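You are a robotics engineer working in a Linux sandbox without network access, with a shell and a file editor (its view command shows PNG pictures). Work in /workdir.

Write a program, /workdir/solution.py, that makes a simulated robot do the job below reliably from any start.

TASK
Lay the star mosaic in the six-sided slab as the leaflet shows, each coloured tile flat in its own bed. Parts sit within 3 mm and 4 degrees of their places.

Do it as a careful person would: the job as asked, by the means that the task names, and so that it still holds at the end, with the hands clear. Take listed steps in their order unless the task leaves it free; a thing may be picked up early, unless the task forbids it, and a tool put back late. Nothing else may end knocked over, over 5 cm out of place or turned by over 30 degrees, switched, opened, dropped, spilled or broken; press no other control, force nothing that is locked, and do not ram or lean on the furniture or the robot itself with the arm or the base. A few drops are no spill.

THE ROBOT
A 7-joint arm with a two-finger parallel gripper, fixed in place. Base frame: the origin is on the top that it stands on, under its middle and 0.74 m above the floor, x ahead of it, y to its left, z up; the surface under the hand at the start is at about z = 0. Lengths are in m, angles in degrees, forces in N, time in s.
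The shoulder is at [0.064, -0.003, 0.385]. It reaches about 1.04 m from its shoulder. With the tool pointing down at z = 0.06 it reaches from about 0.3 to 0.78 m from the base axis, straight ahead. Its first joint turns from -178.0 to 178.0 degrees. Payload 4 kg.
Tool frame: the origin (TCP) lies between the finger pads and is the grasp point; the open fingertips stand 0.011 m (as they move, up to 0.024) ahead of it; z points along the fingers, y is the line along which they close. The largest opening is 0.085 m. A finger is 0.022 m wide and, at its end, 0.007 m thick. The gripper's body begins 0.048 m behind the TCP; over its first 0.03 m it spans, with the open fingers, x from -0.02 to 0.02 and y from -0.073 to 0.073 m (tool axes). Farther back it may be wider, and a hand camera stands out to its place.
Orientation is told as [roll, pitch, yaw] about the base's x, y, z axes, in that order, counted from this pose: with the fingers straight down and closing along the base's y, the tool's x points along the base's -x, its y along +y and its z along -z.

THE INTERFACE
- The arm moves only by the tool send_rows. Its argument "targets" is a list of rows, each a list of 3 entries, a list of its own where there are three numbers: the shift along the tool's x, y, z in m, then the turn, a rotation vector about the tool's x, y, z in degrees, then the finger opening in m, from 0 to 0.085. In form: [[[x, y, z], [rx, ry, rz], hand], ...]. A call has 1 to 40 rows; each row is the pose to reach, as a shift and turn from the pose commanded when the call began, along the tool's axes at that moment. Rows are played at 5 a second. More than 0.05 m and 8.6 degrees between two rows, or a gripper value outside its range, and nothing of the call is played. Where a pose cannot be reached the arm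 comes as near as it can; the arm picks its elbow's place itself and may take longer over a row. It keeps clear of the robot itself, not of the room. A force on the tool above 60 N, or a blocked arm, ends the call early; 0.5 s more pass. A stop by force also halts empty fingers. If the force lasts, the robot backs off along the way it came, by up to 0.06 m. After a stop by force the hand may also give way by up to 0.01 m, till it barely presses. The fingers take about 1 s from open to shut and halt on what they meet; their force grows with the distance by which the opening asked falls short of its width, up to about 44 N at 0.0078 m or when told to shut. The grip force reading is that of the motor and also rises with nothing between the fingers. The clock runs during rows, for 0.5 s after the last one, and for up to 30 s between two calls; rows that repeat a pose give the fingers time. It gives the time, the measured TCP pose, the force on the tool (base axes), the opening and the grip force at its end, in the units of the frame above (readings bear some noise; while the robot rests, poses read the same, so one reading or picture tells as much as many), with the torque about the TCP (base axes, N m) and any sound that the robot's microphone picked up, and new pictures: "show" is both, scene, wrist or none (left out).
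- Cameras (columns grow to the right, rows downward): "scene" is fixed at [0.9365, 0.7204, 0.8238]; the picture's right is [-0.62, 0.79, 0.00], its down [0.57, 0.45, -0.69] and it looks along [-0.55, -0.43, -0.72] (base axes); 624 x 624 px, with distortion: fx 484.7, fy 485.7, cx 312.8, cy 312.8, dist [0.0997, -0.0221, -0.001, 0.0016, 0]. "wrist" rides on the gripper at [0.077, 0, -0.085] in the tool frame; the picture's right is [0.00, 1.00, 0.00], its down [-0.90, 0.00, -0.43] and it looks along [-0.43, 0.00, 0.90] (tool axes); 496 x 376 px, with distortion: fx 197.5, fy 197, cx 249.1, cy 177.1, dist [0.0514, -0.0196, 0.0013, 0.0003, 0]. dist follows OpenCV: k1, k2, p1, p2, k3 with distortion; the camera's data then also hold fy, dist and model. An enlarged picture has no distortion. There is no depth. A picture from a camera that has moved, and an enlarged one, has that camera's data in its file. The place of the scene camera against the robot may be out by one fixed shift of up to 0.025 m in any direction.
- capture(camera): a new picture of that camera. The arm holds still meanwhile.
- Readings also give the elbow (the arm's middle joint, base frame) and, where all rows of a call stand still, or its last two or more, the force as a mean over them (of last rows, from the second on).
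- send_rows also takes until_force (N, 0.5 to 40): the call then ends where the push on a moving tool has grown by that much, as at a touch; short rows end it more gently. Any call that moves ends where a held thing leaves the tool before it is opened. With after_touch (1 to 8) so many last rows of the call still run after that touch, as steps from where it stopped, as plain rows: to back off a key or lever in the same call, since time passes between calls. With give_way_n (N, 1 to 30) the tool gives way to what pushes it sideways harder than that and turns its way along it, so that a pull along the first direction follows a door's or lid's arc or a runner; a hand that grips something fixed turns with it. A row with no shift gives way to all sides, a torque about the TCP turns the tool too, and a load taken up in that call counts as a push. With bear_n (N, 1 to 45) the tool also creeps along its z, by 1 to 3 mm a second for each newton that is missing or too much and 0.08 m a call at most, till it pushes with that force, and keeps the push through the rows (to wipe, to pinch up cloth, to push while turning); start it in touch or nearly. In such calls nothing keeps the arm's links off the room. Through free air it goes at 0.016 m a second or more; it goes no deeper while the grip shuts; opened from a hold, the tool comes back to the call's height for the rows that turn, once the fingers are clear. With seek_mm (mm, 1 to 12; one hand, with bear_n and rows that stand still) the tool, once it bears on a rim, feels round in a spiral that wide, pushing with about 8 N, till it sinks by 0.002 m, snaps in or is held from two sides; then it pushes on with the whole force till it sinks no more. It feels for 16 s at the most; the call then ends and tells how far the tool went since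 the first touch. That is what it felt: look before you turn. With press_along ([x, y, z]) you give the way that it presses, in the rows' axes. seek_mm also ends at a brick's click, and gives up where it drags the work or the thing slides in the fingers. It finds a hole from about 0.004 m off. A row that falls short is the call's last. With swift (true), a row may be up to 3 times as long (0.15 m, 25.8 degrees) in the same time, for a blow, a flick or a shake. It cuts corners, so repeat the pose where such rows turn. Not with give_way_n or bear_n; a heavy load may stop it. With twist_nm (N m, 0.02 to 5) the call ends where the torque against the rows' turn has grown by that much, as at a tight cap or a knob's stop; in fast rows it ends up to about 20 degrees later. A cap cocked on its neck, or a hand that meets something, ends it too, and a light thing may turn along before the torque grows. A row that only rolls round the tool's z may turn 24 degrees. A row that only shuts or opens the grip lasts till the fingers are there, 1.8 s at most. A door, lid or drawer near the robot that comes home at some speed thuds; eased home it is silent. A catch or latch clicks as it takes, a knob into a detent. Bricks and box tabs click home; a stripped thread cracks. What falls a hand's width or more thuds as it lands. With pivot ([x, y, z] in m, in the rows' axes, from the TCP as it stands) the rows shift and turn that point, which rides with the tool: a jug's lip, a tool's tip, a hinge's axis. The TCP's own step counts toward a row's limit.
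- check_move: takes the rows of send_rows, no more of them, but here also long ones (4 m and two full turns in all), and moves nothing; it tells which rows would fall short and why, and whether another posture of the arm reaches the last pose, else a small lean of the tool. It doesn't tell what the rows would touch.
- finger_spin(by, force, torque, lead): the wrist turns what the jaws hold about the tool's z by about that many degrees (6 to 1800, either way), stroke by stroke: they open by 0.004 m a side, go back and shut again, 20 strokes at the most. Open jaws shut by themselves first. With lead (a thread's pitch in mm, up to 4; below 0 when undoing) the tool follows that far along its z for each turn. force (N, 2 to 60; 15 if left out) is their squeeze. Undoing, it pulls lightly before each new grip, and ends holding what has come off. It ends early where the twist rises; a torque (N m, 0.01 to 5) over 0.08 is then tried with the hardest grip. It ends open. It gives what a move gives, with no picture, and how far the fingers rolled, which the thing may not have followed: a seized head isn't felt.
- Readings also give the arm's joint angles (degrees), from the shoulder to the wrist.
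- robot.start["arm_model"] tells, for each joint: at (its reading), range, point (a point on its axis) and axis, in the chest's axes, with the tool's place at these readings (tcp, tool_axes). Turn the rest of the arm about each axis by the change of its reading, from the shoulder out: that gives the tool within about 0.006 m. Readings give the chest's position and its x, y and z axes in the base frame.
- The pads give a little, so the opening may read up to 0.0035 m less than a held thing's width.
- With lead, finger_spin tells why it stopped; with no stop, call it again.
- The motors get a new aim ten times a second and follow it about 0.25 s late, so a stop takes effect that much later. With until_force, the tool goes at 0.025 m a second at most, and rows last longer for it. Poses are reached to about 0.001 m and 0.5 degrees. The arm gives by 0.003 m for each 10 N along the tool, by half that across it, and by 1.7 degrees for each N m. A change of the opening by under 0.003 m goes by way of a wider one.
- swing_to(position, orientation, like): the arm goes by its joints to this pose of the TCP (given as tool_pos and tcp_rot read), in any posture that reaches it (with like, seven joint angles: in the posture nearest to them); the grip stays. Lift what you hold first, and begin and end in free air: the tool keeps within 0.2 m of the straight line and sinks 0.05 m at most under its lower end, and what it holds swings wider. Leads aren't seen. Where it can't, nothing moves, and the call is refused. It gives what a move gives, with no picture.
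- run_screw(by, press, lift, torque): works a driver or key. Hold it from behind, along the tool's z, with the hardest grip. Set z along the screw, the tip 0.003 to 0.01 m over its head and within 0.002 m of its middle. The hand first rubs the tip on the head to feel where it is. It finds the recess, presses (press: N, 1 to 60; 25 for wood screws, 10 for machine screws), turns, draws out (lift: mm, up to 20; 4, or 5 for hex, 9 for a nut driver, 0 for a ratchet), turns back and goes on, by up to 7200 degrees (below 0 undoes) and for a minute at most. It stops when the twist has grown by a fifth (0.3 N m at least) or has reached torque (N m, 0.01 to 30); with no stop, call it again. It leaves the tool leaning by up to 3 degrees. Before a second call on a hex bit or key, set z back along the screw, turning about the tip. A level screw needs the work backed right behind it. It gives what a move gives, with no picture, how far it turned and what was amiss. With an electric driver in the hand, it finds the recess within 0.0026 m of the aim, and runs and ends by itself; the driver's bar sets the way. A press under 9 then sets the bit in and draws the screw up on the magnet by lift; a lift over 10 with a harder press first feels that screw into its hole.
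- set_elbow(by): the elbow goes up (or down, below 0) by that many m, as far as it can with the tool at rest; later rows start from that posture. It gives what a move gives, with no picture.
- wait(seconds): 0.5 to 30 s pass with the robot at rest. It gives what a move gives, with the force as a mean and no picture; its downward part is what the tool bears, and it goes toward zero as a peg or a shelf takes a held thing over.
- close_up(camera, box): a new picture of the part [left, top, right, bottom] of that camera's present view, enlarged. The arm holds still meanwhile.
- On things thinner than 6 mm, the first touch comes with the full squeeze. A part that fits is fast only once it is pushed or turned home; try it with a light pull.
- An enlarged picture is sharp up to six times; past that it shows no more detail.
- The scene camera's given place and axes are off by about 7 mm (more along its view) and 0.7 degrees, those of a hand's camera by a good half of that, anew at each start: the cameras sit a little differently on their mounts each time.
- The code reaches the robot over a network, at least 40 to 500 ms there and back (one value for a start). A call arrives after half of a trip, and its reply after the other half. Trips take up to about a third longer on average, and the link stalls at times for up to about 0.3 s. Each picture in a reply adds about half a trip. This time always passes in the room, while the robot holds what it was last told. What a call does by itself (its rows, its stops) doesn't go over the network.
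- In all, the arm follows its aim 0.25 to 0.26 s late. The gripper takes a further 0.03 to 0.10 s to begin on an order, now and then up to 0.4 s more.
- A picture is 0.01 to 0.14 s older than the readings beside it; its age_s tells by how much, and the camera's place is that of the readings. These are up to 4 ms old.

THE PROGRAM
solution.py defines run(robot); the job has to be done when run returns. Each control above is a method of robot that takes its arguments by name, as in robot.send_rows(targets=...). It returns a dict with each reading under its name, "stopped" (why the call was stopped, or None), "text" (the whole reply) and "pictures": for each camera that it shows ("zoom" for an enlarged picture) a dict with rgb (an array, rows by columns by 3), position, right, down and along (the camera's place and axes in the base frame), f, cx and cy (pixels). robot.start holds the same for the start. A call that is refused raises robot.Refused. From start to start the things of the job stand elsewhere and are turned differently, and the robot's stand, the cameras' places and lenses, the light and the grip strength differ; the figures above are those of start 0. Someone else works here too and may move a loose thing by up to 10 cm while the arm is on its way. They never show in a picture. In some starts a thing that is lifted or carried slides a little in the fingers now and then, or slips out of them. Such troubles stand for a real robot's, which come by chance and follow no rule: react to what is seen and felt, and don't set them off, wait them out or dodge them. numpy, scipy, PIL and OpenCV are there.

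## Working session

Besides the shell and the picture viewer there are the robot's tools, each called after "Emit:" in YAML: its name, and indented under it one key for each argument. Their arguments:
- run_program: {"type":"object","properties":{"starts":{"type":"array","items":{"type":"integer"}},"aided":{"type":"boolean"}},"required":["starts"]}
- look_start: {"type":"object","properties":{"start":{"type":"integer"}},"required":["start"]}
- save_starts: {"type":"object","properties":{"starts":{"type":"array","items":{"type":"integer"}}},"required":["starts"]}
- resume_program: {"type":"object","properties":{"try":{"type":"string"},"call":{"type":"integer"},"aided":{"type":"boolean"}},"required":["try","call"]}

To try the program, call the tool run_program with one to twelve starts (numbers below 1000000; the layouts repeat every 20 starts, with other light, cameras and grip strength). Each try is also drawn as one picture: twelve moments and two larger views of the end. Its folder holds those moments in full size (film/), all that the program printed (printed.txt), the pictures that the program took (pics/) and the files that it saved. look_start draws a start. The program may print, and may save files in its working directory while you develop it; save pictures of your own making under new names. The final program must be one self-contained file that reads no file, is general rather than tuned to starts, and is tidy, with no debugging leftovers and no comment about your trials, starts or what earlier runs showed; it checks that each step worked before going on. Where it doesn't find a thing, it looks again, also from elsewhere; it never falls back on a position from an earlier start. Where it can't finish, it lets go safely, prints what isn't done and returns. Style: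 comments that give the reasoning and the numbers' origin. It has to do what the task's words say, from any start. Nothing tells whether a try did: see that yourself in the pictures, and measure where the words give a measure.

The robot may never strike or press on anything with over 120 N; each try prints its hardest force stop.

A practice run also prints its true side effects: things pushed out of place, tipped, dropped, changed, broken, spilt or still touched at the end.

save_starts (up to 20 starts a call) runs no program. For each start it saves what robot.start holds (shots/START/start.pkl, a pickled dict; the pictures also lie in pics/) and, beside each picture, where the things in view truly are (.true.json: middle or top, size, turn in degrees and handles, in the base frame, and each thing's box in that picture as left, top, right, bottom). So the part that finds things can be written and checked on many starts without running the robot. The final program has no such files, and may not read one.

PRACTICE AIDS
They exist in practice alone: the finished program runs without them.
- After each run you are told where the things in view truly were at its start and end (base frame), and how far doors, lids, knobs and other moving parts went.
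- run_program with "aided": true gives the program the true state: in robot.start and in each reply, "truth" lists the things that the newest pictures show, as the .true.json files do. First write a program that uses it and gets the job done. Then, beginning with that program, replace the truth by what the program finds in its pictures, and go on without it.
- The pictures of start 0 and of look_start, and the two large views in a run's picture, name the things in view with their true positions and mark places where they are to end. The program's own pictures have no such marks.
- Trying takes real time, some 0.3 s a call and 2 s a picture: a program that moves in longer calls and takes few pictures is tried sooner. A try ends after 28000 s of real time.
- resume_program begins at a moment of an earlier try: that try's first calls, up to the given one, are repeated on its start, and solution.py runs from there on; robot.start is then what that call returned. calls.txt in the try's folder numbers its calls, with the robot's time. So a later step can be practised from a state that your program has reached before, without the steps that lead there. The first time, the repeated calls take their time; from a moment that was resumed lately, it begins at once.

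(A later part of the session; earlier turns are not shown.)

```bash
cd /workdir && cat dev/p2_fit.py dev/p3_arm.py
```

```text
# ------------------------------------------------------ fitting shapes to edges
class Marks:
    """Points on a model's edges and where one picture shows those edges."""

    def __init__(self, view, image, pose, points, tangents, outwards, reach, kind, span=0.002):
        """Searches up to reach (m) across each edge, averaging span (m) along it.

        kind is "step" for any change of colour, "fall" for a drop of the image
        going outward, and "line" for the middle of a bright stripe.
        """
        self.view, self.points = view, points
        placed = pose.apply(points)
        pixels = view.project(placed)
        along = view.project(placed + span * tangents @ pose.R.T) - pixels
        normals = along[:, ::-1] * [1, -1] / (np.linalg.norm(along, axis=1, keepdims=True) + 1e-9)
        out = view.project(placed + 0.001 * outwards @ pose.R.T) - pixels
        self.normals = normals * np.where((normals * out).sum(1) < 0, -1, 1)[:, None]
        self.scale = np.linalg.norm(placed - view.pose.p, axis=1) / view.f[0]
        limit = max(reach / self.scale.mean(), 1.5)
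        step = max(0.5, limit / 16)
        offsets = step * np.arange(-round(limit / step) - 3, round(limit / step) + 4)
        grid = (pixels[:, None, None] + offsets[None, :, None, None] * self.normals[:, None, None]
                + np.linspace(-1, 1, 7)[None, None, :, None] * along[:, None, None])
        profile = sample(image, grid.reshape(len(points), -1, 2))
        profile = profile.reshape(*grid.shape[:3], -1).mean(2)
        slope = (profile[:, 4:] - profile[:, :-4])
        if kind == "line":
            wide = max(1, round(0.001 / self.scale.mean() / step))
            strength = cv2.GaussianBlur(profile[..., 0], (6 * wide + 1, 1), wide)[:, 2:-2]
            strength = strength - strength.min(1, keepdims=True)
        else:
            strength = np.linalg.norm(slope, axis=2) if kind == "step" else -slope[..., 0]
        offsets = offsets[2:-2]
        left, middle, right = strength[:, :-2], strength[:, 1:-1], strength[:, 2:]
        merit = middle * (middle >= left) * (middle > right) * np.exp(-0.7 * (offsets[1:-1] / limit) ** 2)
        k = merit.argmax(1)
        a, b, c = (part[np.arange(len(points)), k] for part in (left, middle, right))
        shift = offsets[k + 1] + step * np.clip(0.5 * (a - c) / np.minimum(a - 2 * b + c, -1e-9), -0.5, 0.5)
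        self.found = pixels + shift[:, None] * self.normals
        self.visible = view.shows(pixels, 2) & view.shows(self.found, 2)
        self.strength = b * (merit.max(1) > 0)
        self.worth = self.weights = np.ones(len(points))

    def weigh(self, faint, clear, worth=1.0):
        self.worth = self.visible * worth
        self.weights = ramp(self.strength, faint, clear) * self.worth
        return self

    def misses(self, pose, camera=None):
        """How far (m) each model point lies from its edge, for these poses."""
        pixels = self.view.project(pose.apply(self.points), camera)
        return ((pixels - self.found) * self.normals).sum(1) * self.scale

    def agreement(self, pose):
        """Worth of the points with an edge within 0.5 mm or a pixel, and of all in view."""
        close = np.abs(self.misses(pose)) < np.maximum(0.0005, self.scale)
        return np.array([self.worth[close & (self.weights > 0.2 * self.worth)].sum(), self.worth.sum()])


def robust_fit(misses, size, scale, stiffness):
    """Gauss-Newton steps from zero with Cauchy weights, so stray edges count little.

    misses(x) gives residuals and their weights; stiffness pulls each x to zero.
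    """
    x = np.zeros(size)
    for _ in range(4):
        residuals, weights = misses(x)
        jacobian = np.array([misses(x + 1e-2 * unit)[0] - residuals for unit in np.eye(size)]).T / 1e-2
        weights = weights / (1 + (residuals / scale) ** 2) / scale ** 2
        normal = jacobian.T @ (weights[:, None] * jacobian) + np.diag(stiffness)
        x -= np.linalg.solve(normal, jacobian.T @ (weights * residuals) + stiffness * x)
    return x


def nudged(pose, x):
    """The pose shifted by x[:3] mm and turned by x[3:] degrees, in its own axes."""
    return pose * Pose(x[:3] / 1000, turn(x[3:6]))


# How far a fit may well move a pose, in mm and degrees: any way, or only on a level.
FREE = np.array([9, 9, 9, 9, 9, 9])
FLAT = np.array([9, 9, 1e-3, 1e-3, 1e-3, 9])


def refit(pose, marks, scale, freedom):
    """The pose that best suits the marks; freedom is the likely change in mm and degrees."""
    weights = np.concatenate([m.weights for m in marks])

    def misses(x):
        trial = nudged(pose, x)
        return np.concatenate([m.misses(trial) for m in marks]), weights

    return nudged(pose, robust_fit(misses, 6, scale, 1 / np.square(freedom)))


def tile_edges(face_up):
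    """Points on a tile's edges: rows of place, direction and the normals of both faces."""
    profile = TILE_PROFILE if face_up else [(-z, inset) for z, inset in TILE_PROFILE[::-1]]
    rings = np.array([tile_outline(-inset) + z * UP for z, inset in profile])
    walls = np.cross(np.roll(rings, -1, 1)[:-1] - rings[:-1], rings[1:] - rings[:-1])
    walls /= np.linalg.norm(walls, axis=-1, keepdims=True)
    normals = np.concatenate([np.tile(-UP, (1, 6, 1)), walls, np.tile(UP, (1, 6, 1))])
    edges = []
    for k in range(6):
        edges += [(rings[j, k], rings[j, (k + 1) % 6], normals[j, k], normals[j + 1, k]) for j in range(4)]
        edges.append((rings[1, k], rings[2, k], normals[2, k - 1], normals[2, k]))
    return np.array([(point, (b - a) / np.linalg.norm(b - a), first, second)
                     for a, b, first, second in edges for point in points_along(a, b, 0.0045)])


TILE_EDGES = {face_up: tile_edges(face_up) for face_up in (True, False)}


def tile_image(view, colour, grey):
    """An image that is high on a tile of this colour and lower around it."""
    rgb = blur(view.rgb, 1.0) / grey
    red, green, blue = cv2.split(rgb)
    if colour == "white":
        return np.log(rgb.min(-1) + 0.15).astype(np.float32)
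    excess = {"yellow": 0.25 * red + 0.75 * green - blue, "red": red - 1.3 * green + 0.3 * blue,
              "blue": blue - (red + green) / 2, "teal": (green + blue) / 2 - red}[colour]
    return (excess / (rgb.max(-1) + 0.25)).astype(np.float32)


class TileFit:
    """Fits a tile's pose to an enlarged picture; edges below floor are hidden."""

    def __init__(self, view, colour, grey, floor=-1.0, face_up=True):
        self.view, self.floor, self.face_up = view, floor, face_up
        self.own = tile_image(view, colour, grey)
        # On a log scale an edge is as strong in shadow as in light.
        self.logs = np.log(blur(view.rgb, 0.8) + 25)
        # The sides of a white tile may be as grey as the table; then its top is what stands out.
        self.guides = ("outline", "top") if colour == "white" else ("outline",)

    def marks(self, pose, reach, guide=None):
        """Marks on all edges in sight, or for a rough search on the guiding ones."""
        points, tangents, lower, upper = TILE_EDGES[self.face_up].transpose(1, 0, 2)
        sight = pose.inverse().apply(self.view.pose.p) - points
        sight /= np.linalg.norm(sight, axis=1, keepdims=True)
        facing = np.array([(lower * sight).sum(1), (upper * sight).sum(1)])
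        outline = (facing.min(0) < 0) & (facing.max(0) > 0)
        # The wall's upper edge shows within the outline too, unless it is seen at a glance.
        crease = (np.abs(lower[:, 2]) < 0.1) & (upper[:, 2] > 0.1) & (facing.min(0) > 0.1)
        top = crease | (outline & (upper[:, 2] > 0.1))
        chosen = {"outline": outline, "top": top, None: outline | crease}[guide]
        outwards = np.where(outline[:, None], lower + upper, lower - upper)
        outwards -= sight * (outwards * sight).sum(1, keepdims=True)
        image, kind = (self.own, "fall") if guide else (self.logs, "step")
        marks = Marks(self.view, image, pose, points[chosen], tangents[chosen], outwards[chosen], reach, kind)
        marks.visible &= pose.apply(marks.points)[:, 2] > self.floor
        return marks.weigh(0.01, 0.06) if guide else marks.weigh(0.015, 0.08, np.where(outline[chosen], 1, 0.3))

    def fit(self, guess, reach=0.006, freedom=FREE):
        """(Share of the edges in view that agree, pose), starting from a pose up to reach off.

        Height and tilt show only faintly, so they are let loose as the search narrows.
        """
        results = []
        for guide in self.guides:
            pose = guess
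            for search, loose in ((0.006, 1), (0.004, 2), (0.0025, 4), (0.0015, 8),
                                  (0.001, 8), (0.0007, 8), (0.0006, 8)):
                if search <= reach:
                    marks = self.marks(pose, search, guide if search > 0.001 else None)
                    pose = refit(pose, [marks], search / 3, np.minimum(freedom, [9, 9, loose, loose, loose, 9]))
            agreeing, in_view = marks.agreement(pose)
            results.append((agreeing / max(in_view, 24), pose))
        return best_of(results)

    def at_height(self, pose, z):
        """The pose laid level and slid along the line of sight to this height."""
        sight = pose.p - self.view.pose.p
        return lying(*(pose.p + sight * (z - pose.p[2]) / sight[2]), pose.yaw)

    def best(self, guesses, levels):
        """The best fit: level at one of the likely heights, unless a free one is clearly better.

        A known height is more exact than what the picture alone tells.
        """
        level = best_of([self.fit(self.at_height(guesses[0], z), freedom=FLAT) for z in levels])
        free = (0.0, None)
        for guess in [level[1]] + guesses:
            if max(level[0], free[0]) < 0.92:
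                free = best_of([free, self.fit(guess)])
        return free if free[0] > level[0] + 0.1 else level


DIVIDER = np.array([[-0.0015, BED_FLOOR], [-0.0015, 0.0165], [0, SLAB_HEIGHT],
                    [0.0015, 0.0165], [0.0015, BED_FLOOR]])     # cross-section of a brass strip


def slab_marks(view, grey, slab, reach):
    """Marks on the slab's outer edge and on the middle of its brass dividers."""
    eye = slab.inverse().apply(view.pose.p)
    rim, brass = [], []
    for angle in range(0, 360, 60):
        a, b = ring(SLAB_RADIUS, [angle, angle + 60], SLAB_HEIGHT)
        tangent, outward = (b - a) / SLAB_RADIUS, ring(1.0, angle + 30)
        # Where the outer wall is only just in view, its two edges run together.
        if not 0 < (eye - a) @ outward < 0.12 * eye[2]:
            rim += [(*point, *tangent, *outward) for point in points_along(a, b, 0.008)]
    for a, b in dividers():
        tangent = (b - a) / BED_SIDE
        across = np.cross(tangent, UP)
        # Seen aslant, the strip's wall shows too and shifts the middle of the stripe.
        slant = (eye - a) @ across / (eye[2] - SLAB_HEIGHT)
        seen = DIVIDER[:, 0] + (SLAB_HEIGHT - DIVIDER[:, 1]) * slant
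        shift = across * (seen.min() + seen.max()) / 2
        brass += [(*(point + shift), *tangent, *across) for point in points_along(a, b, 0.007)[1:-1]]
    rgb = blur(view.rgb, 0.8) / grey
    marks = []
    for rows, image, kind, faint, clear in ((rim, np.log(rgb + 0.15), "step", 0.015, 0.1),
                                            (brass, brassiness(rgb), "line", 0.02, 0.1)):
        rows = np.array(rows)
        search = max(reach, 0.003) if kind == "line" else reach
        marks.append(Marks(view, image.astype(np.float32), slab, rows[:, :3], rows[:, 3:6],
                           rows[:, 6:], search, kind, 0.003).weigh(faint, clear))
    return marks


def fit_slab(view, grey, slab, reach, freedom=FLAT):
    """(Share of the edges in view that agree, pose) of the slab."""
    for search in (0.012, 0.008, 0.005, 0.003, 0.0015, 0.001):
        if search <= reach:
            marks = slab_marks(view, grey, slab, search)
            slab = refit(slab, marks, search / 3, freedom)
    agreeing, in_view = sum(m.agreement(slab) for m in marks)
    return agreeing / max(in_view, 40), slab


def calibrate(views, grey, slabs):
    """The hand camera's error on its mount, from views of the slab with the hand turned.

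    The error turns with the hand while the slab stays put, which tells them
    apart. slabs holds the slab's apparent pose in each view. Gives the share of
    edges that agree, the mount correction and the slab's pose.
    """
    mount, poses = Pose([0, 0, 0]), slabs
    slab = lying(*slabs[0].p[:2], 0.0, slabs[0].yaw)
    for search, scale in ((0.003, 0.004), (0.003, 0.001), (0.0015, 0.0005), (0.001, 0.0003)):
        marks = [m for view, pose in zip(views, poses) for m in slab_marks(view, grey, pose, search)]
        weights = np.concatenate([m.weights for m in marks])

        def unpack(x):
            return nudged(mount, x[:6]), nudged(slab, np.array([x[6], x[7], 0, 0, 0, x[8]]))

        def misses(x):
            trial_mount, trial_slab = unpack(x)
            return np.concatenate([m.misses(trial_slab, m.view.stated * trial_mount) for m in marks]), weights

        mount, slab = unpack(robust_fit(misses, 9, scale, 1 / np.square([9, 9, 9, 0.3, 0.3, 0.3, 30, 30, 10])))
        poses = [slab] * len(views)
        for view in views:
            view.pose = view.stated * mount
    agreeing, in_view = sum(m.agreement(slab) for m in marks)
    return agreeing / max(in_view, 1), mount, slab


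# ------------------------------------------------------------------- the arm
# From the arm model in robot.start: the first joint's axis, the shoulder, and
# the wrist joint's distance behind the TCP.
AXIS = np.array([0.06, 0.0, 0.0])
SHOULDER = np.array([0.06, 0.0, 0.385])
WRIST_BACK = 0.3095
UPPER_ARM, FOREARM = 0.421, 0.314
# The elbow's range lets the wrist lie 0.237 to 0.735 m from the shoulder.
WRIST_SPAN = (0.248, 0.722)
# Joint 7 is at its stop when the camera is on the robot's side of the hand
# (spin 0 or -360) and in mid-range when it is on the far side (-180).
SPIN_RANGE = (-335.0, -25.0)
POINTING_DOWN = np.diag([-1.0, 1.0, -1.0])
FINGER_WIDTH = 0.022
OPEN, SHUT = 0.085, 0.0


def tip_lead(opening):
    """How far the fingertips stand ahead of the TCP; found by touching the table."""
    return np.interp(opening, [0, 0.02, 0.038, 0.045, 0.06, 0.07, 0.085],
                     [0.0238, 0.0238, 0.0226, 0.0217, 0.019, 0.0162, 0.0108])


def to_polar(pose):
    """A tool pose as bearing, radius, height, spin and lean about the first joint."""
    azimuth = bearing(pose.p - AXIS)
    relative = yawed(-azimuth) @ pose.R @ POINTING_DOWN
    hinge = np.cross(UP, relative[:, 2])
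    sine = np.linalg.norm(hinge)
    lean = hinge / max(sine, 1e-9) * np.degrees(np.arctan2(sine, relative[2, 2]))
    spin = bearing((turn(-lean) @ relative)[:, 0]) % 360 - 360
    return np.array([azimuth, flat_distance(pose.p, AXIS), pose.p[2], spin, lean[0], lean[1]])


def from_polar(polar):
    azimuth, radius, z, spin, lean_x, lean_y = polar
    return Pose(AXIS + ring(radius, azimuth, z),
                yawed(azimuth) @ turn([lean_x, lean_y, 0]) @ yawed(spin) @ POINTING_DOWN)


def wrist_of(pose):
    return pose.p - WRIST_BACK * pose.R[:, 2]


def elbow_circle(pose):
    """The elbow's possible places: their middle, and the radii to the top and the side."""
    arm = wrist_of(pose) - SHOULDER
    span = np.linalg.norm(arm)
    along = min((UPPER_ARM ** 2 - FOREARM ** 2 + span ** 2) / (2 * span), UPPER_ARM)
    side = np.cross(arm, UP)
    side *= np.sqrt(UPPER_ARM ** 2 - along ** 2) / np.linalg.norm(side)
    return SHOULDER + arm * along / span, np.cross(side, arm / span), side


def forearm_shape(pose):
    """Balls (x, y, z, radius) where the forearm may be; the more the hand leans,
    the further the arm swings its elbow aside."""
    middle, top, side = elbow_circle(pose)
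    swing = np.radians(min(50 + pose.tilt, 100)) * np.linspace(-1, 1, 5)[:, None]
    elbows = middle + np.cos(swing) * top + np.sin(swing) * side
    points = np.linspace(wrist_of(pose), elbows, 5).reshape(-1, 3)
    return np.column_stack([points, np.full(len(points), 0.055)])


def in_reach(pose):
    span = np.linalg.norm(wrist_of(pose) - SHOULDER)
    return (WRIST_SPAN[0] <= span <= WRIST_SPAN[1]
            and SPIN_RANGE[0] <= to_polar(pose)[3] <= SPIN_RANGE[1])


def pulled_into_reach(pose):
    """The pose, shifted level just so far that the elbow can serve it."""
    arm = wrist_of(pose) - SHOULDER
    span = np.clip(np.linalg.norm(arm), *WRIST_SPAN)
    level = np.hypot(*arm[:2])
    wanted = np.sqrt(max(span ** 2 - arm[2] ** 2, 0))
    return pose.shifted(arm * [1, 1, 0] * (wanted / level - 1))


def backed_off(pose, distance):
    return pose.shifted(-distance * pose.R[:, 2])


def straight(start, goal, step=0.04, turn_step=8.0):
    """Rows along a straight line, within the limits for one row."""
    twist = Rotation.from_matrix(goal.R @ start.R.T).as_rotvec(degrees=True)
    count = int(max(np.linalg.norm(goal.p - start.p) / step, np.linalg.norm(twist) / turn_step)) + 1
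    return [Pose(start.p + share * (goal.p - start.p), turn(share * twist) @ start.R)
            for share in np.arange(1, count + 1) / count]


def hand_shape(opening):
    """The hand as balls (x, y, z, radius) in tool axes, from its data and side views."""
    lead, half = tip_lead(opening), opening / 2
    balls = [(0, 0, -0.09, 0.045), (0, 0, -0.14, 0.045), (0, 0, -0.2, 0.045),
             (0, 0, -0.26, 0.05), (0, 0, -0.31, 0.06), (0.087, 0, -0.108, 0.026),
             (-0.045, 0, -0.12, 0.025)]
    for side in (-1, 1):
        balls += [(0, side * (half + 0.012), lead - 0.055, 0.018), (0, side * 0.058, -0.07, 0.018),
                  (0.06, side * 0.03, -0.165, 0.028)]
        for x in (-FINGER_WIDTH / 2, 0, FINGER_WIDTH / 2):
            balls += [(x, side * half, lead, 0), (x, side * (half + 0.0075), lead, 0),
                      (x, side * (half + 0.014), lead - 0.016, 0)]
    return np.array(balls)


def hand_outline(opening):
    """Convex solids (tool axes) that cover the hand in its camera's picture."""
    lead, half = tip_lead(opening) + 0.002, opening / 2
    solids = [[(x, side * y, -0.047) for x, y in ((0.022, 0.07), (-0.06, 0.115)) for side in (-1, 1)]]
    for side in (-1, 1):
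        knuckle = [(x, side * y, lead - 0.04) for x in (-0.014, 0.014) for y in (half - 0.002, half + 0.025)]
        tip = [(x, side * y, lead) for x in (-0.013, 0.013) for y in (half - 0.002, half + 0.012)]
        root = [(x, side * y, -0.048) for x in (-0.02, 0.022) for y in (0.01, 0.072)]
        solids += [tip + knuckle, knuckle + root]
    return solids


def grip_on(side, pitch, depth):
    """The tool's pose in a tile's axes, closing along the bearing side.

    The hand leans by pitch about its closing line, the lower corner of each
    fingertip is depth below the tile's top, and the part of the pads that
    touches is centred on the tile, so that it hangs level.
    """
    y = ring(1.0, side)
    z = turn(pitch * y) @ -UP
    x = np.cross(y, z)
    tip = UP * (TILE_HEIGHT / 2 - depth + FINGER_WIDTH / 2 * abs(x[2]))
    across, back = np.meshgrid(np.linspace(-0.5, 0.5, 23) * FINGER_WIDTH, np.linspace(0, 0.02, 41))
    pad = tip + np.outer(across, x) - np.outer(back, z)
    tip = tip - pad[pad[:, 2] < TILE_HEIGHT / 2].mean(0) * [1, 1, 0]
    return Pose(tip - tip_lead(TILE_WIDTH if side else TILE_LENGTH) * z, np.array([x, y, z]).T)


def prism_gap(points, pose, normals, half_width, top):
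    """Distance of points from an upright prism with sides at these bearings."""
    local = pose.inverse().apply(points)
    sideways = np.abs(local @ ring(1.0, normals).T).max(-1) - half_width
    return np.maximum(sideways, local[..., 2] - top)


def leaflet_gap(points, leaflet):
    """Distance of points from the wedge that the leaflet and its foot fill."""
    x, y, z = np.moveaxis(leaflet.inverse().apply(points), -1, 0)
    face = (z * LEAFLET_SETBACK - y * LEAFLET_HEIGHT) / np.hypot(LEAFLET_SETBACK, LEAFLET_HEIGHT)
    outside = np.stack([np.abs(x) - LEAFLET_WIDTH / 2,
                        np.maximum.reduce([face, z - LEAFLET_HEIGHT, y - LEAFLET_DEPTH, -y])])
    return np.linalg.norm(np.maximum(outside, 0), axis=0) + np.minimum(outside.max(0), 0)


class Arm:
    """Moves in base-frame poses. Rows are reckoned from the measured pose, so an
    early stop or a row that falls short leaves no error behind."""

    def __init__(self, robot):
        self.robot = robot
        self.opening = OPEN
        self.note(robot.start)

    def note(self, reply):
        self.reply = reply
        rotation = Rotation.from_euler("xyz", reply["tcp_rot"], degrees=True).as_matrix()
        self.pose = Pose(reply["tool_pos"], rotation @ POINTING_DOWN)

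    @property
    def gap(self):
        return self.reply["opening"]

    def targets(self, poses):
        """Poses as rows; a turn that goes on past half a circle keeps its sense."""
        rows, last = [], np.zeros(3)
        for pose in poses:
            step = self.pose.inverse() * pose
            short = Rotation.from_matrix(step.R).as_rotvec(degrees=True)
            long = short * (1 - 360 / max(np.linalg.norm(short), 1e-6))
            last = long if np.linalg.norm(long - last) < np.linalg.norm(short - last) - 1 else short
            rows.append([step.p.tolist(), last.tolist(), float(self.opening)])
        return rows

    def follow(self, poses, opening=None, **options):
        """Plays the poses as rows; true if the arm came to the last one."""
        if opening is not None:
            self.opening = opening
        for first in range(0, len(poses), 21):       # 21 rows turn by under half a circle
            part = poses[first:first + 21]
            lead_in = straight(self.pose, part[0], 0.048)[:-1]
            self.note(self.robot.send_rows(targets=self.targets(lead_in + part)[:40], **options))
            if (self.reply["stopped"] or np.linalg.norm(self.pose.p - part[-1].p) > 0.012
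                    or self.pose.angle_to(part[-1]) > 3):
                return False
        return True

    def line(self, goal, opening=None, step=0.04, **options):
        return self.follow(straight(self.pose, goal, step), opening, **options)

    def feel(self, goal, force=4.0):
        """A slow straight move that ends at a touch; true if nothing was touched."""
        return self.line(goal, step=0.004, until_force=force)

    def settle(self, goal):
        """The joints stick, by up to 2 mm at the tool; small corrections take that out."""
        for _ in range(3):
            if flat_distance(self.pose.p, goal.p) < 0.0011 and abs(self.pose.p[2] - goal.p[2]) < 0.0007:
                break
            if not self.feel(goal):
                return False
        return True

    def grip(self, opening):
        self.follow([self.pose], opening)

    def raise_elbow(self):
        """The elbow drifts aside as the hand spins; at its highest it is clear of everything."""
        middle, top, _ = elbow_circle(self.pose)
        sunk = middle[2] + top[2] - self.reply["elbow"][2]
        if sunk > 0.03:
            self.note(self.robot.set_elbow(by=float(sunk)))

    def can_follow(self, poses):
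        poses = poses[::-1][::len(poses) // 40 + 1][::-1]
        try:
            return "short" not in self.robot.check_move(targets=self.targets(poses))["text"]
        except self.robot.Refused:
            return False

    @property
    def spin(self):
        """The spin counted from the joint readings, so a full turn is not lost."""
        joints = self.reply["joint angles"]
        rough = joints[6] + joints[4] * np.cos(np.radians(joints[5])) - 180
        return rough + wrap(to_polar(self.pose)[3] - rough)

    def route(self, goal, height, timing=1.0):
        """Rows up to the height, round the first joint, and down to the goal.

        Going round keeps clear of the robot's own stand. With a timing above 1
        the hand does its spinning late, with one below 1 early.
        """
        start, end = to_polar(self.pose), to_polar(goal)
        start[3] = self.spin
        start[2], end[2] = max(start[2], height), max(end[2], height)
        shares = np.linspace(0, 1, 41)[:, None] ** [1, 1, 1, timing, 1, 1]
        corners = [pulled_into_reach(from_polar(polar)) for polar in start + shares * (end - start)]
        dense = [self.pose]
        for corner in corners + [goal]:
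            dense += straight(dense[-1], corner, 0.01, 2)
        rows = [self.pose]
        for pose, following in zip(dense, dense[1:]):
            if np.linalg.norm(following.p - rows[-1].p) > 0.045 or following.angle_to(rows[-1]) > 8:
                rows.append(pose)
        return rows[1:] + [goal]
```

```bash
cd /workdir && cat dev/p4_job.py
```

```text
# --------------------------------------------------------------- the cameras
class Eyes:
    """Takes pictures; those of the hand camera come corrected for its mount."""

    def __init__(self, arm):
        self.arm, self.robot = arm, arm.robot
        self.lens = View(self.robot.start["pictures"]["wrist"])
        self.stated = arm.pose.inverse() * self.lens.pose
        self.mount = Pose([0, 0, 0])
        self.grey = table_colour(self.lens)

    @property
    def camera(self):
        """The hand camera's pose in the tool's axes."""
        return self.stated * self.mount

    def hand(self):
        return [self.arm.pose.apply(solid) for solid in hand_outline(self.arm.gap)]

    def scene(self):
        return View(self.robot.capture(camera="scene")["pictures"]["scene"])

    def wide(self):
        picture = self.robot.capture(camera="wrist")["pictures"]["wrist"]
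        return View(picture, self.mount).cover(self.hand())

    def zoom(self, point, radius):
        """An enlarged picture of a level disc round the point."""
        size = np.array(self.lens.covered.shape[::-1])
        pixels = self.lens.project(point + ring(radius, range(0, 360, 30)), self.arm.pose * self.camera)
        low, high = np.clip([pixels.min(0), pixels.max(0)], 0, size)
        if pixels.min() <= -1e4 or (high - low).min() < 30:
            low, high = (0, 0), size
        reply = self.robot.close_up(camera="wrist", box=[int(edge) for edge in (*low, *high)])
        return View(reply["pictures"]["zoom"], self.mount)


# ------------------------------------------------------------------- the job
CARRY_HEIGHT = 0.09        # of the TCP: a held tile then passes 3 cm over the mosaic
ABOVE_LEAFLET = LEAFLET_HEIGHT + 0.065
LOOK_BACK = 0.03           # the last look at a tile is taken this far before the grasp
HOVER = 0.022              # and the last look at a bed this far above the release
FINGER_ROOM = 0.0008       # kept between fingertips and the tiles already laid
LONGEST_DROP = 0.009       # above the bed's floor; the dividers' slopes guide the fall
BED_PLAY = 0.0011          # each way, between a tile's sides and the dividers
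GOOD_TILE_FIT, GOOD_SLAB_FIT = 0.7, 0.55      # shares of edges; wrong poses stay far below

Sighting = namedtuple("Sighting", "score colour pose")
Grasp = namedtuple("Grasp", "pose side direct")


class Job:
    def __init__(self, robot):
        self.robot = robot
        self.arm = Arm(robot)
        self.eyes = Eyes(self.arm)
        self.leaflet = self.slab = None
        self.scene_error = np.zeros(3)
        self.sightings = []
        self.laid = {}             # bearing of a bed: colour of the tile in it
        self.held = None           # the held tile's pose in the tool's axes
        self.failed = []           # grasp poses that did not work for the present bed

    # .................................................................. moving
    def leaflet_room(self, poses, opening=OPEN):
        if self.leaflet is None:
            return np.inf
        hand = hand_shape(opening)
        balls = np.concatenate([part for pose in poses for part in (
            np.column_stack([pose.apply(hand[:, :3]), hand[:, 3]]), forearm_shape(pose))])
        return (leaflet_gap(balls[:, :3], self.leaflet) - balls[:, 3]).min()

    def way_to(self, goal, then=()):
        """The lowest rows to the goal that clear the leaflet and that the arm can follow."""
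        start = self.arm.pose
        if np.linalg.norm(goal.p - start.p) < 0.02 and goal.angle_to(start) < 22:
            rows = straight(start, goal)
            return rows if self.arm.can_follow(rows + list(then)) else None
        wanted = min(0.03, self.leaflet_room([start, goal]) - 0.004)
        heights = (CARRY_HEIGHT, 0.14, 0.22) if self.leaflet else ()
        for height in (*heights, ABOVE_LEAFLET):
            routes = (self.arm.route(goal, height, timing) for timing in (1, 3, 1 / 3))
            rows = next((rows for rows in routes if self.leaflet_room(rows) >= wanted), None)
            if rows and self.arm.can_follow(rows + list(then)):
                return rows
        return None

    def go(self, goal, opening=None, then=()):
        """Travels to the goal; two rows at rest let the arm settle for a picture."""
        self.arm.raise_elbow()
        rows = self.way_to(goal, then)
        return rows is not None and self.arm.follow(rows + [goal] * 2, opening)

    def view_from_above(self, point, distance, spin_change=0):
        """Brings the camera over the point, as squarely as reach and leaflet allow."""
        azimuth, wanted = bearing(point - AXIS), self.arm.spin + spin_change
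        options = itertools.product(range(-60, 61, 10), [self.arm.spin, *range(-330, -29, 30)])
        tries = 0
        for lean, spin in sorted(options, key=lambda o: 8 * abs(o[0]) + abs(o[1] - wanted)):
            axes = from_polar([azimuth, 0, 0, spin, 0, lean]).R
            pose = Pose(point - axes @ (self.eyes.camera.p + distance * UP), axes)
            if (in_reach(pose) and lowest_point(pose, OPEN) > 0.045
                    and self.leaflet_room([pose]) > 0.04):
                if self.go(pose, OPEN):
                    return True
                tries += 1
                if tries == 4:
                    break
        return False

    # ............................................................... the table
    def survey(self):
        """Finds leaflet and slab, with the arm in other places while it hides them."""
        views = [View(self.robot.start["pictures"]["scene"]), self.eyes.lens]
        leaflets, slabs, scenes = [], [], []
        for azimuth in (-50, 55, -95, 0):
            if self.go(from_polar([azimuth, 0.36, ABOVE_LEAFLET, -150, 0, 0])):
                views += [self.eyes.scene(), self.eyes.wide()]
            for scene, wide in zip(views[::2], views[1::2]):
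                scenes.append(scene)
                leaflets.append(find_leaflet(scene))
                slabs.append(find_slab(scene, table_colour(scene)))
            views = []
            leaflet, slab = (max(found, key=lambda item: item[0]) for found in (leaflets, slabs))
            if leaflet[0] > 0.62 and slab[0] > 0.6:
                break
        if leaflet[0] < 0.45 or slab[0] < 0.4:
            return False
        self.leaflet = leaflet[1]
        if not self.calibrate(slab[1].p):
            return False
        self.scene_error = slab[1].p - self.slab.p
        self.leaflet = self.leaflet.shifted(-self.scene_error)
        # The slab has six equal corners; the mosaic is laid as the leaflet's reader sees it.
        self.slab = lying(*self.slab.p, self.leaflet.yaw + wrap(self.slab.yaw - self.leaflet.yaw, 60))
        for scene in scenes:
            self.note_tiles(scene, table_colour(scene), self.scene_error)
        return True

    def calibrate(self, middle):
        """Measures the hand camera's mount and the slab together, from two heights."""
        views, slabs = [], []
        for z, spin in ((0.19, -90), (0.19, -270), (0.085, -270), (0.085, -180), (0.085, -90)):
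            pose = pulled_into_reach(from_polar([bearing(middle - AXIS), flat_distance(middle, AXIS),
                                                 z, spin, 0, 0]))
            if self.leaflet_room([pose]) < 0.04 or not self.go(pose, OPEN):
                continue
            if not views:
                self.eyes.grey = table_colour(self.eyes.wide())
            view = self.eyes.zoom(middle, 0.14 if views else 0.2).cover(self.eyes.hand())
            _, rough = find_slab(view, self.eyes.grey, low=middle - 0.25, high=middle + 0.25)
            if slabs:
                rough = lying(*rough.p, slabs[0].yaw + wrap(rough.yaw - slabs[0].yaw, 60))
            share, slab = fit_slab(view, self.eyes.grey, rough, 0.008, [9, 9, 9, 0.3, 0.3, 9])
            if share > GOOD_SLAB_FIT:
                if slabs and flat_distance(slab.p, slabs[-1].p) > 0.025:
                    return self.calibrate(slab.p * [1, 1, 0])      # it was moved meanwhile
                views.append(view)
                slabs.append(slab)
                middle = slab.p * [1, 1, 0]
        if len(views) < 3:
            return False
        share, self.eyes.mount, self.slab = calibrate(views, self.eyes.grey, slabs)
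        return share > GOOD_SLAB_FIT

    def note_tiles(self, view, grey, error=0.0, **options):
        """Adds the loose tiles in a picture to the sightings, and returns them."""
        found = []
        for score, colour, pose, grounded in find_tiles(view, grey, **options):
            pose = pose.shifted(-error)
            sight = np.linspace(view.pose.p - error, pose.p, 150)
            on_slab = flat_distance(pose.p, self.slab.p) < SLAB_RADIUS
            # The leaflet's drawings are tiles too, and so are those in their beds.
            if leaflet_gap(sight, self.leaflet).min() < 0 or any(
                    laid == colour and flat_distance(pose.p, bed_pose(self.slab, angle).p) < 0.022
                    for angle, laid in self.laid.items()):
                continue
            found.append(Sighting(score + 0.5 * (grounded or on_slab), colour, pose))
        self.sightings = found + [old for old in self.sightings if not any(
            new.colour == old.colour and flat_distance(old.pose.p, new.pose.p) < 0.04 for new in found)]
        return found

    def searches(self):
        """Each step looks for tiles anew: with the fixed camera, then with the hand's."""
        yield
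        for azimuth in (-70, 70, -35, 35, 0, -105, 100):
            if self.go(from_polar([azimuth, 0.45, ABOVE_LEAFLET, -180, 0, 0]), OPEN):
                scene = self.eyes.scene()
                self.note_tiles(scene, table_colour(scene), self.scene_error)
                self.note_tiles(self.eyes.wide(), self.eyes.grey)
                yield

    def candidates(self, colour):
        """Rough poses of tiles of this colour, each just seen by the hand camera."""
        for _ in self.searches():
            while any(sighting.colour == colour for sighting in self.sightings):
                guess = max((s for s in self.sightings if s.colour == colour), key=lambda s: s.score)
                self.sightings = [s for s in self.sightings if s is not guess]
                place = guess.pose.p
                # A tile may have been moved by 10 cm, perhaps to where the fingers hide it.
                for distance, spin_change in ((0.22, 0), (0.32, 180 if self.arm.spin < -180 else -180)):
                    if not self.view_from_above(place, distance, spin_change):
                        break
                    found = self.note_tiles(self.eyes.wide(), self.eyes.grey, cell=0.002,
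                                            low=place - 0.2, high=place + 0.2)
                    found = [s for s in found if s.colour == colour and s.score > 0.6]
                    if found:
                        nearest = min(found, key=lambda s: flat_distance(s.pose.p, place))
                        self.sightings = [s for s in self.sightings if s is not nearest]
                        yield nearest.pose
                        break

    def laid_tiles(self):
        return [bed_pose(self.slab, angle) for angle in self.laid]

    def measure_slab(self):
        """Refits the slab from where the hand is; false if it is not where it was."""
        solids = self.eyes.hand() + [tile_corners(tile, 0.003) for tile in self.laid_tiles()]
        if self.held:
            solids.append(tile_corners(self.arm.pose * self.held, 0.004))
        view = self.eyes.zoom(self.slab.p + SLAB_HEIGHT * UP, 0.125).cover(solids)
        for reach in (0.0015, 0.008):
            share, slab = fit_slab(view, self.eyes.grey, self.slab, reach)
            if share > GOOD_SLAB_FIT:
                self.slab = slab
                return True
        return False

    def find_slab_again(self):
        """Looks for a slab that has been moved; the tiles in it tell how it is turned."""
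        middle = self.slab.p
        for spin in (-180, -90, -270):
            if not self.go(pulled_into_reach(from_polar([bearing(middle - AXIS), flat_distance(middle, AXIS),
                                                         0.22, spin, 0, 0]))):
                continue
            view = self.eyes.wide()
            score, rough = find_slab(view, self.eyes.grey, low=middle - 0.28, high=middle + 0.28)
            maps = colour_maps(view.rgb, self.eyes.grey)
            maps["white"] = maps["dull"] * ramp(maps["value"], 0.7, 1.0)

            def merit(slab):
                seen = [sample(maps[colour], view.project(bed_pose(slab, angle).p[None, None]))[0, 0]
                        for angle, colour in self.laid.items()]
                return sum(seen) - abs(wrap(slab.yaw - self.slab.yaw)) / 200

            if score > 0.4:
                self.slab = max((lying(*rough.p, rough.yaw + 60 * k) for k in range(6)), key=merit)
                if self.measure_slab():
                    return True
        return False

    # .................................................................. picking
    def finger_floor(self, angle):
        """The height that the fingertips must stay above at this bed."""
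        bed = bed_pose(self.slab, angle)
        # The middles of beds that share a side are 43 mm apart, of others 75 or more.
        crowded = any(flat_distance(bed.p, tile.p) < 0.06 for tile in self.laid_tiles())
        return (MOSAIC_TOP if crowded else SLAB_HEIGHT) + FINGER_ROOM

    def release_poses(self, angle, held):
        """Tool poses in reach that let a tile, held like this, go level over the bed."""
        bed, poses = bed_pose(self.slab, angle), []
        for flip in (0, 180):
            pose = bed * lying(0, 0, 0, flip) * held.inverse()
            drop = max(0.0003, self.finger_floor(angle) - lowest_point(pose, TILE_WIDTH))
            pose = pose.shifted(drop * UP)
            if (drop < LONGEST_DROP and pose.tilt < 27 and in_reach(pose)
                    and self.leaflet_room([pose]) > 0.02):
                poses.append(pose)
        return poses

    def hand_fits(self, pose, tile, opening, others):
        """Whether the hand clears leaflet, table, slab and these other tiles, open and shut."""
        balls = np.concatenate([hand_shape(opening), hand_shape(opening - 0.016)])
        points, radii = pose.apply(balls[:, :3]), balls[:, 3]
        gaps = [prism_gap(points, self.slab, (30, 90, 150), SLAB_RADIUS * np.sqrt(3) / 2, SLAB_HEIGHT)]
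        gaps += [prism_gap(points, other, (60, 120), TILE_WIDTH / 2, TILE_HEIGHT / 2)
                 for other in others if flat_distance(other.p, tile.p) > 0.025]
        return ((np.min([points[:, 2], *gaps], 0) - radii * 1.3).min() > 0.0005
                and self.leaflet_room([pose, backed_off(pose, LOOK_BACK)], opening) > 0.02)

    def grasps(self, tile, angle):
        """Ways to take the tile, best first.

        A direct grasp holds it just as the bed allows. Any other grips deep, for
        tiles at the edge of reach, which are set down nearer and taken again.
< truncated lines 287-291 >
... * (side == 0) + 2000 * (0.01 - deep), side, pitch, deep, False)
                    for side in (60, 120, 0) for pitch in range(-60, 61, 10) for deep in (0.01, 0.006, 0.003)]
        ranked = []
        for cost, side, pitch, deep, direct in options:
            grip = grip_on(side, pitch, deep)
            if direct and not self.release_poses(angle, grip.inverse()):
                continue
            for flip in (0, 180):
                pose = tile * lying(0, 0, 0, flip) * grip
                if in_reach(pose) and in_reach(backed_off(pose, LOOK_BACK)) and not any(
                        flat_distance(pose.p, old.p) < 0.015 and pose.angle_to(old) < 8 for old in self.failed):
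                    travel = abs(to_polar(pose)[3] - self.arm.spin) / 40
                    ranked.append((cost + travel, Grasp(pose, side, direct)))
        ranked.sort(key=lambda item: item[0])
        # Sightings are rough and some are false, so in the end the fingers feel their way.
        for others in ([s.pose for s in self.sightings], []):
            for _, grasp in ranked:
                if self.hand_fits(grasp.pose, tile, approach_opening(grasp), others + self.laid_tiles()):
                    yield grasp

    def measure_tile(self, colour, rough):
        """The tile's exact pose from a close look, or None if it is not there."""
        fit = TileFit(self.eyes.zoom(rough.p, 0.05), colour, self.eyes.grey)
        on_slab = flat_distance(rough.p, self.slab.p) < SLAB_RADIUS + 0.02
        supports = (BED_FLOOR, SLAB_HEIGHT, MOSAIC_TOP) if on_slab else (0.0, BOARD_HEIGHT)
        levels = [support + TILE_HEIGHT / 2 for support in supports]
        # A tile that rests on the edge of a board leans by 7 to 20 degrees.
        middle = fit.at_height(rough, np.mean(levels)).p
        guesses = [rough] + [Pose(middle, turn(ring(13, hinge)) @ yawed(rough.yaw)) for hinge in range(0, 360, 60)]
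        share, tile = fit.best(guesses, levels)
        return tile if share > GOOD_TILE_FIT and tile.p[2] > 0.004 else None

    def holding(self):
        """The pads read up to 3.5 mm under a thing's width; empty ones shut fully."""
        if self.arm.gap < TILE_WIDTH - 0.006:
            self.held = None
        return self.held is not None

    def take(self, colour, tile, angle):
        """Picks the tile up; gives the grasp used, or None."""
        measured = False
        for _ in range(5):
            for grasp in itertools.islice(self.grasps(tile, angle), 25):
                over = backed_off(grasp.pose, LOOK_BACK)
                aimed = (measured and np.linalg.norm(over.p - self.arm.pose.p) < 0.012
                         and over.angle_to(self.arm.pose) < 9)
                if self.go(over, approach_opening(grasp), straight(over, grasp.pose, 0.01)):
                    break
                self.failed.append(grasp.pose)
            else:
                return None
            if aimed:
                return grasp if self.close_on(tile, grasp) else None
            tile, measured = self.measure_tile(colour, tile), True
            if tile is None:
                return None
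        return None

    def close_on(self, tile, grasp):
        """Feels down to the grasp, shuts the fingers and lifts; true if the tile came along."""
        if self.arm.feel(grasp.pose):
            self.arm.settle(grasp.pose)
        if np.linalg.norm(self.arm.pose.p - grasp.pose.p) < 0.003:
            self.arm.grip(SHUT)
            if abs(self.arm.gap - (TILE_WIDTH if grasp.side else TILE_LENGTH)) < 0.005:
                # The fingers centre and square the tile; only its place along them may be off.
                self.held = grasp.pose.inverse() * tile
                self.held.p += (grasp.pose.p - self.arm.pose.p) @ grasp.pose.R * [1, 0, 1]
            else:
                self.arm.grip(approach_opening(grasp))
        self.arm.line(backed_off(self.arm.pose, LOOK_BACK).shifted(0.006 * UP), step=0.015)
        if not self.holding():
            self.failed.append(grasp.pose)
        return self.holding()

    # .................................................................. placing
    def measure_held(self, colour):
        """Measures the tile in the fingers, where it may have slid or swung."""
        tool = self.arm.pose
        fit = TileFit(self.eyes.zoom((tool * self.held).p, 0.05), colour, self.eyes.grey)
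        guesses = [tool * self.held]
        for swing, slide in itertools.product((0, 15, -15, 30, -30), (0.003, -0.003)):
            guesses.append(tool * Pose(self.held.p + slide * UP, turn([0, swing, 0]) @ self.held.R))
        share, tile = fit.best(guesses, [guesses[0].p[2]])
        if share > GOOD_TILE_FIT:
            self.held = tool.inverse() * tile
        return share > GOOD_TILE_FIT

    def let_go(self, wider=0.008):
        """Opens only so far that the tile is free, and rises clear of it."""
        self.arm.grip(min(self.arm.gap + wider, OPEN))
        self.held = None
        self.arm.line(self.arm.pose.shifted(0.025 * UP), step=0.015)

    def lay(self, colour, angle):
        """Carries the held tile to its bed and lets it in; false if the hold does not suit."""
        measured = False
        for _ in range(4):
            poses = self.release_poses(angle, self.held)
            if not poses:
                return False

            def effort(pose):
                # With the camera towards the slab's middle, more of the rim is in view.
                outward = (pose.p - self.slab.p)[:2] @ pose.R[:2, 0]
                return abs(to_polar(pose)[3] - self.arm.spin) + (0 if measured else 1500 * outward)

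            release = min(poses, key=effort)
            hover = release.shifted(HOVER * UP)
            if measured and flat_distance(hover.p, self.arm.pose.p) < 0.008 and hover.angle_to(self.arm.pose) < 6:
                break
            if not self.go(hover) or not self.holding():
                return False
            measured = self.measure_held(colour) and self.measure_slab()
            if not measured and not self.find_slab_again() or not self.holding():
                return False
        else:
            return False
        # It is aimed in free air, 4 mm short, and then goes down till it is there or touches.
        self.arm.line(hover)
        if self.holding() and self.arm.feel(release.shifted(0.004 * UP)):
            self.arm.settle(release.shifted(0.004 * UP))
            if self.holding() and self.arm.feel(release, 3.0):
                self.arm.settle(release)
        if self.holding() and self.arm.pose.p[2] > release.p[2] + 0.006:
            self.arm.line(hover)       # something lies in the bed
            return False
        self.let_go()
        return True

    def free_spots(self):
        """Places in easy reach where the fixed camera sees only bare table, or only board."""
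        scene = self.eyes.scene()
        plan = Plan(scene, 0.004, 0.005)
        maps = colour_maps(plan.rgb, table_colour(scene))
        disc = plan.stencil(ring(0.06, range(0, 360, 20)), 0, 0.06)
        spots = []
        for ground, height in (("table", 0.0), ("board", BOARD_HEIGHT)):
            bare = mean_under(maps[ground], disc)[::4, ::4]
            for point, share in zip(plan.points[::4, ::4][bare > 0.6], bare[bare > 0.6]):
                point = (point - self.scene_error) * [1, 1, 0] + height * UP
                if (0.3 < flat_distance(point, AXIS) < 0.6 and leaflet_gap(point, self.leaflet) > 0.12
                        and flat_distance(point, self.slab.p) > SLAB_RADIUS + 0.07
                        and all(flat_distance(point, s.pose.p) > 0.09 for s in self.sightings)):
                    spots.append((flat_distance(point, self.arm.pose.p) + 3 * (1 - share), point))
        chosen = []
        for _, point in sorted(spots, key=lambda spot: spot[0]):
            if all(flat_distance(point, other) > 0.08 for other in chosen):
                chosen.append(point)
        return chosen[:5]

    def set_down(self, turn_over=False):
        """Puts the held tile on a free spot, from where it can be taken afresh.

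        To be turned over, it was gripped with the hand leaning 40 degrees one way.
        With the hand at 70 the other way it stands 20 past upright, and topples.
        """
        stance = self.held.inverse()
        if turn_over:
            stance = Pose([0, 0, 0], POINTING_DOWN @ turn([0, 70, 0])) * Pose(-self.held.p)
        stance = stance.shifted(-tile_corners(stance * self.held)[:, 2].min() * UP)
        others = [sighting.pose for sighting in self.sightings] + self.laid_tiles()
        for spot in self.free_spots():
            poses = [pose for pose in (lying(*spot, yaw) * stance for yaw in range(0, 360, 15))
                     if in_reach(pose) and in_reach(pose.shifted(0.03 * UP)) and self.leaflet_room([pose]) > 0.04
                     and self.hand_fits(pose, pose * self.held, 0.06, others)]
            # With its wrist at half reach the arm has room to spare at every joint.
            poses.sort(key=lambda pose: np.abs(to_polar(pose) - to_polar(self.arm.pose))[3:].sum()
                       + 2000 * abs(flat_distance(wrist_of(pose), AXIS) - 0.48))
            for pose in poses[:3]:
                over = pose.shifted(0.03 * UP)
                if self.holding() and self.go(over, then=straight(over, pose, 0.01)):
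                    # A touch ends the descent, at the latest 4 mm under the height expected.
                    self.arm.feel(pose.shifted(-0.004 * UP), 3.0)
                    if self.arm.pose.p[2] < pose.p[2] + 0.012:
                        return self.let_go(0.03 if turn_over else 0.008)
                    self.arm.line(over)
                    break
        if self.holding():
            self.arm.feel(self.arm.pose.shifted(-self.arm.pose.p[2] * UP), 3.0)
            self.let_go()

    # ................................................................. checking
    def seated(self, colour, angle):
        """Whether a look from straight above shows the tile down between the dividers."""
        if not self.view_from_above(bed_pose(self.slab, angle).p, 0.16):
            return False
        view = self.eyes.zoom(bed_pose(self.slab, angle).p, 0.05)
        fit = TileFit(view, colour, self.eyes.grey, floor=BED_FLOOR + TILE_HEIGHT / 2)

        def lies_in(bed):
            share, tile = fit.fit(bed, 0.0025, FLAT)
            _, free = fit.fit(tile, 0.001)
            corners = (bed.inverse() * tile).apply(tile_outline())
            jutting = np.abs(corners @ ring(1.0, (60, 120)).T).max() - TILE_WIDTH / 2
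            # On a divider a tile would jut by 2.5 mm or more and stand up to 4.7 mm too high.
            return share > GOOD_TILE_FIT and jutting < BED_PLAY + 0.0008 and free.p[2] < bed.p[2] + 0.002

        return lies_in(bed_pose(self.slab, angle)) or (self.measure_slab() and lies_in(bed_pose(self.slab, angle)))

    def square_up(self, angle):
        """Shuts the fingers nearly to a tile's width just over the mosaic, both ways.

        That slides a tile which rides on a divider into its bed, and passes over
        one that is already down.
        """
        for side in (60, 120):
            grips = (grip_on(side, pitch, 0.005) for pitch in sorted(range(-20, 21, 5), key=abs))
            poses = next(filter(None, (self.release_poses(angle, grip.inverse()) for grip in grips)), [])
            for pose in sorted(poses, key=lambda pose: abs(to_polar(pose)[3] - self.arm.spin))[:1]:
                pose = pose.shifted((MOSAIC_TOP + FINGER_ROOM - lowest_point(pose, TILE_WIDTH)) * UP)
                if self.go(pose.shifted(HOVER * UP), 0.062):
                    if self.arm.feel(pose) and self.arm.settle(pose):
                        self.arm.grip(TILE_WIDTH + 0.001)
                        self.arm.grip(0.05)
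                    self.arm.line(pose.shifted(HOVER * UP))

    def is_done(self, colour, angle):
        if self.seated(colour, angle):
            return True
        self.square_up(angle)
        return self.seated(colour, angle)

    # ................................................................ the steps
    def fill(self, colour, angle):
        """Gets a tile of the colour into the bed, however often it has to be taken."""
        self.failed = []
        for tile in itertools.islice(self.candidates(colour), 10):
            bed = bed_pose(self.slab, angle)
            if flat_distance(tile.p, bed.p) < 0.012 and abs(wrap(tile.yaw - bed.yaw, 180)) < 20:
                if self.is_done(colour, angle):
                    return True
            grasp = self.take(colour, tile, angle)
            if grasp and grasp.direct and self.lay(colour, angle) and self.seated(colour, angle):
                return True
            if self.holding():
                self.set_down()
            # Set down, slipped or not gripped: it lies about under the hand, and comes next.
            place = self.arm.pose.apply(0.04 * UP) if grasp else tile.p
            self.sightings.append(Sighting(2.0, colour, lying(*place[:2], tile.p[2], tile.yaw)))
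        return False

    def work(self):
        """Lays the tiles in the leaflet's order, then checks each again and mends what is amiss."""
        beds = [(colour, angle) for colour, angles in STEPS for angle in angles]
        for _ in range(3):
            for colour, angle in beds:
                if angle not in self.laid and self.fill(colour, angle):
                    self.laid[angle] = colour
            if not (self.view_from_above(self.slab.p, 0.26) and self.measure_slab()):
                self.find_slab_again()
            for colour, angle in beds:
                if angle in self.laid and not self.is_done(colour, angle):
                    del self.laid[angle]
                    self.sightings.append(Sighting(2.0, colour, bed_pose(self.slab, angle)))
            if len(self.laid) == len(beds):
                break

    def withdraw(self):
        if self.holding():
            self.set_down()
        polar = to_polar(self.arm.pose)
        self.go(from_polar([polar[0], 0.4, ABOVE_LEAFLET, np.clip(polar[3], *SPIN_RANGE), 0, 0]), OPEN)


def approach_opening(grasp):
    """9 mm of room on each side of a tile's width; all there is for its length."""
    return TILE_WIDTH + 0.018 if grasp.side else OPEN


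def lowest_point(pose, opening):
    balls = hand_shape(opening)
    return (pose.apply(balls[:, :3])[:, 2] - balls[:, 3]).min()


def run(robot):
    job = Job(robot)
    try:
        if job.survey():
            job.work()
        else:
            print("The slab or the leaflet was not found.")
    except robot.Refused as refusal:
        print("The robot refused a call:", refusal)
    job.withdraw()
    missing = [colour for colour, angles in STEPS for angle in angles if angle not in job.laid]
    print("Not laid: " + ", ".join(missing) if missing else "All twelve tiles lie in their beds.")
```

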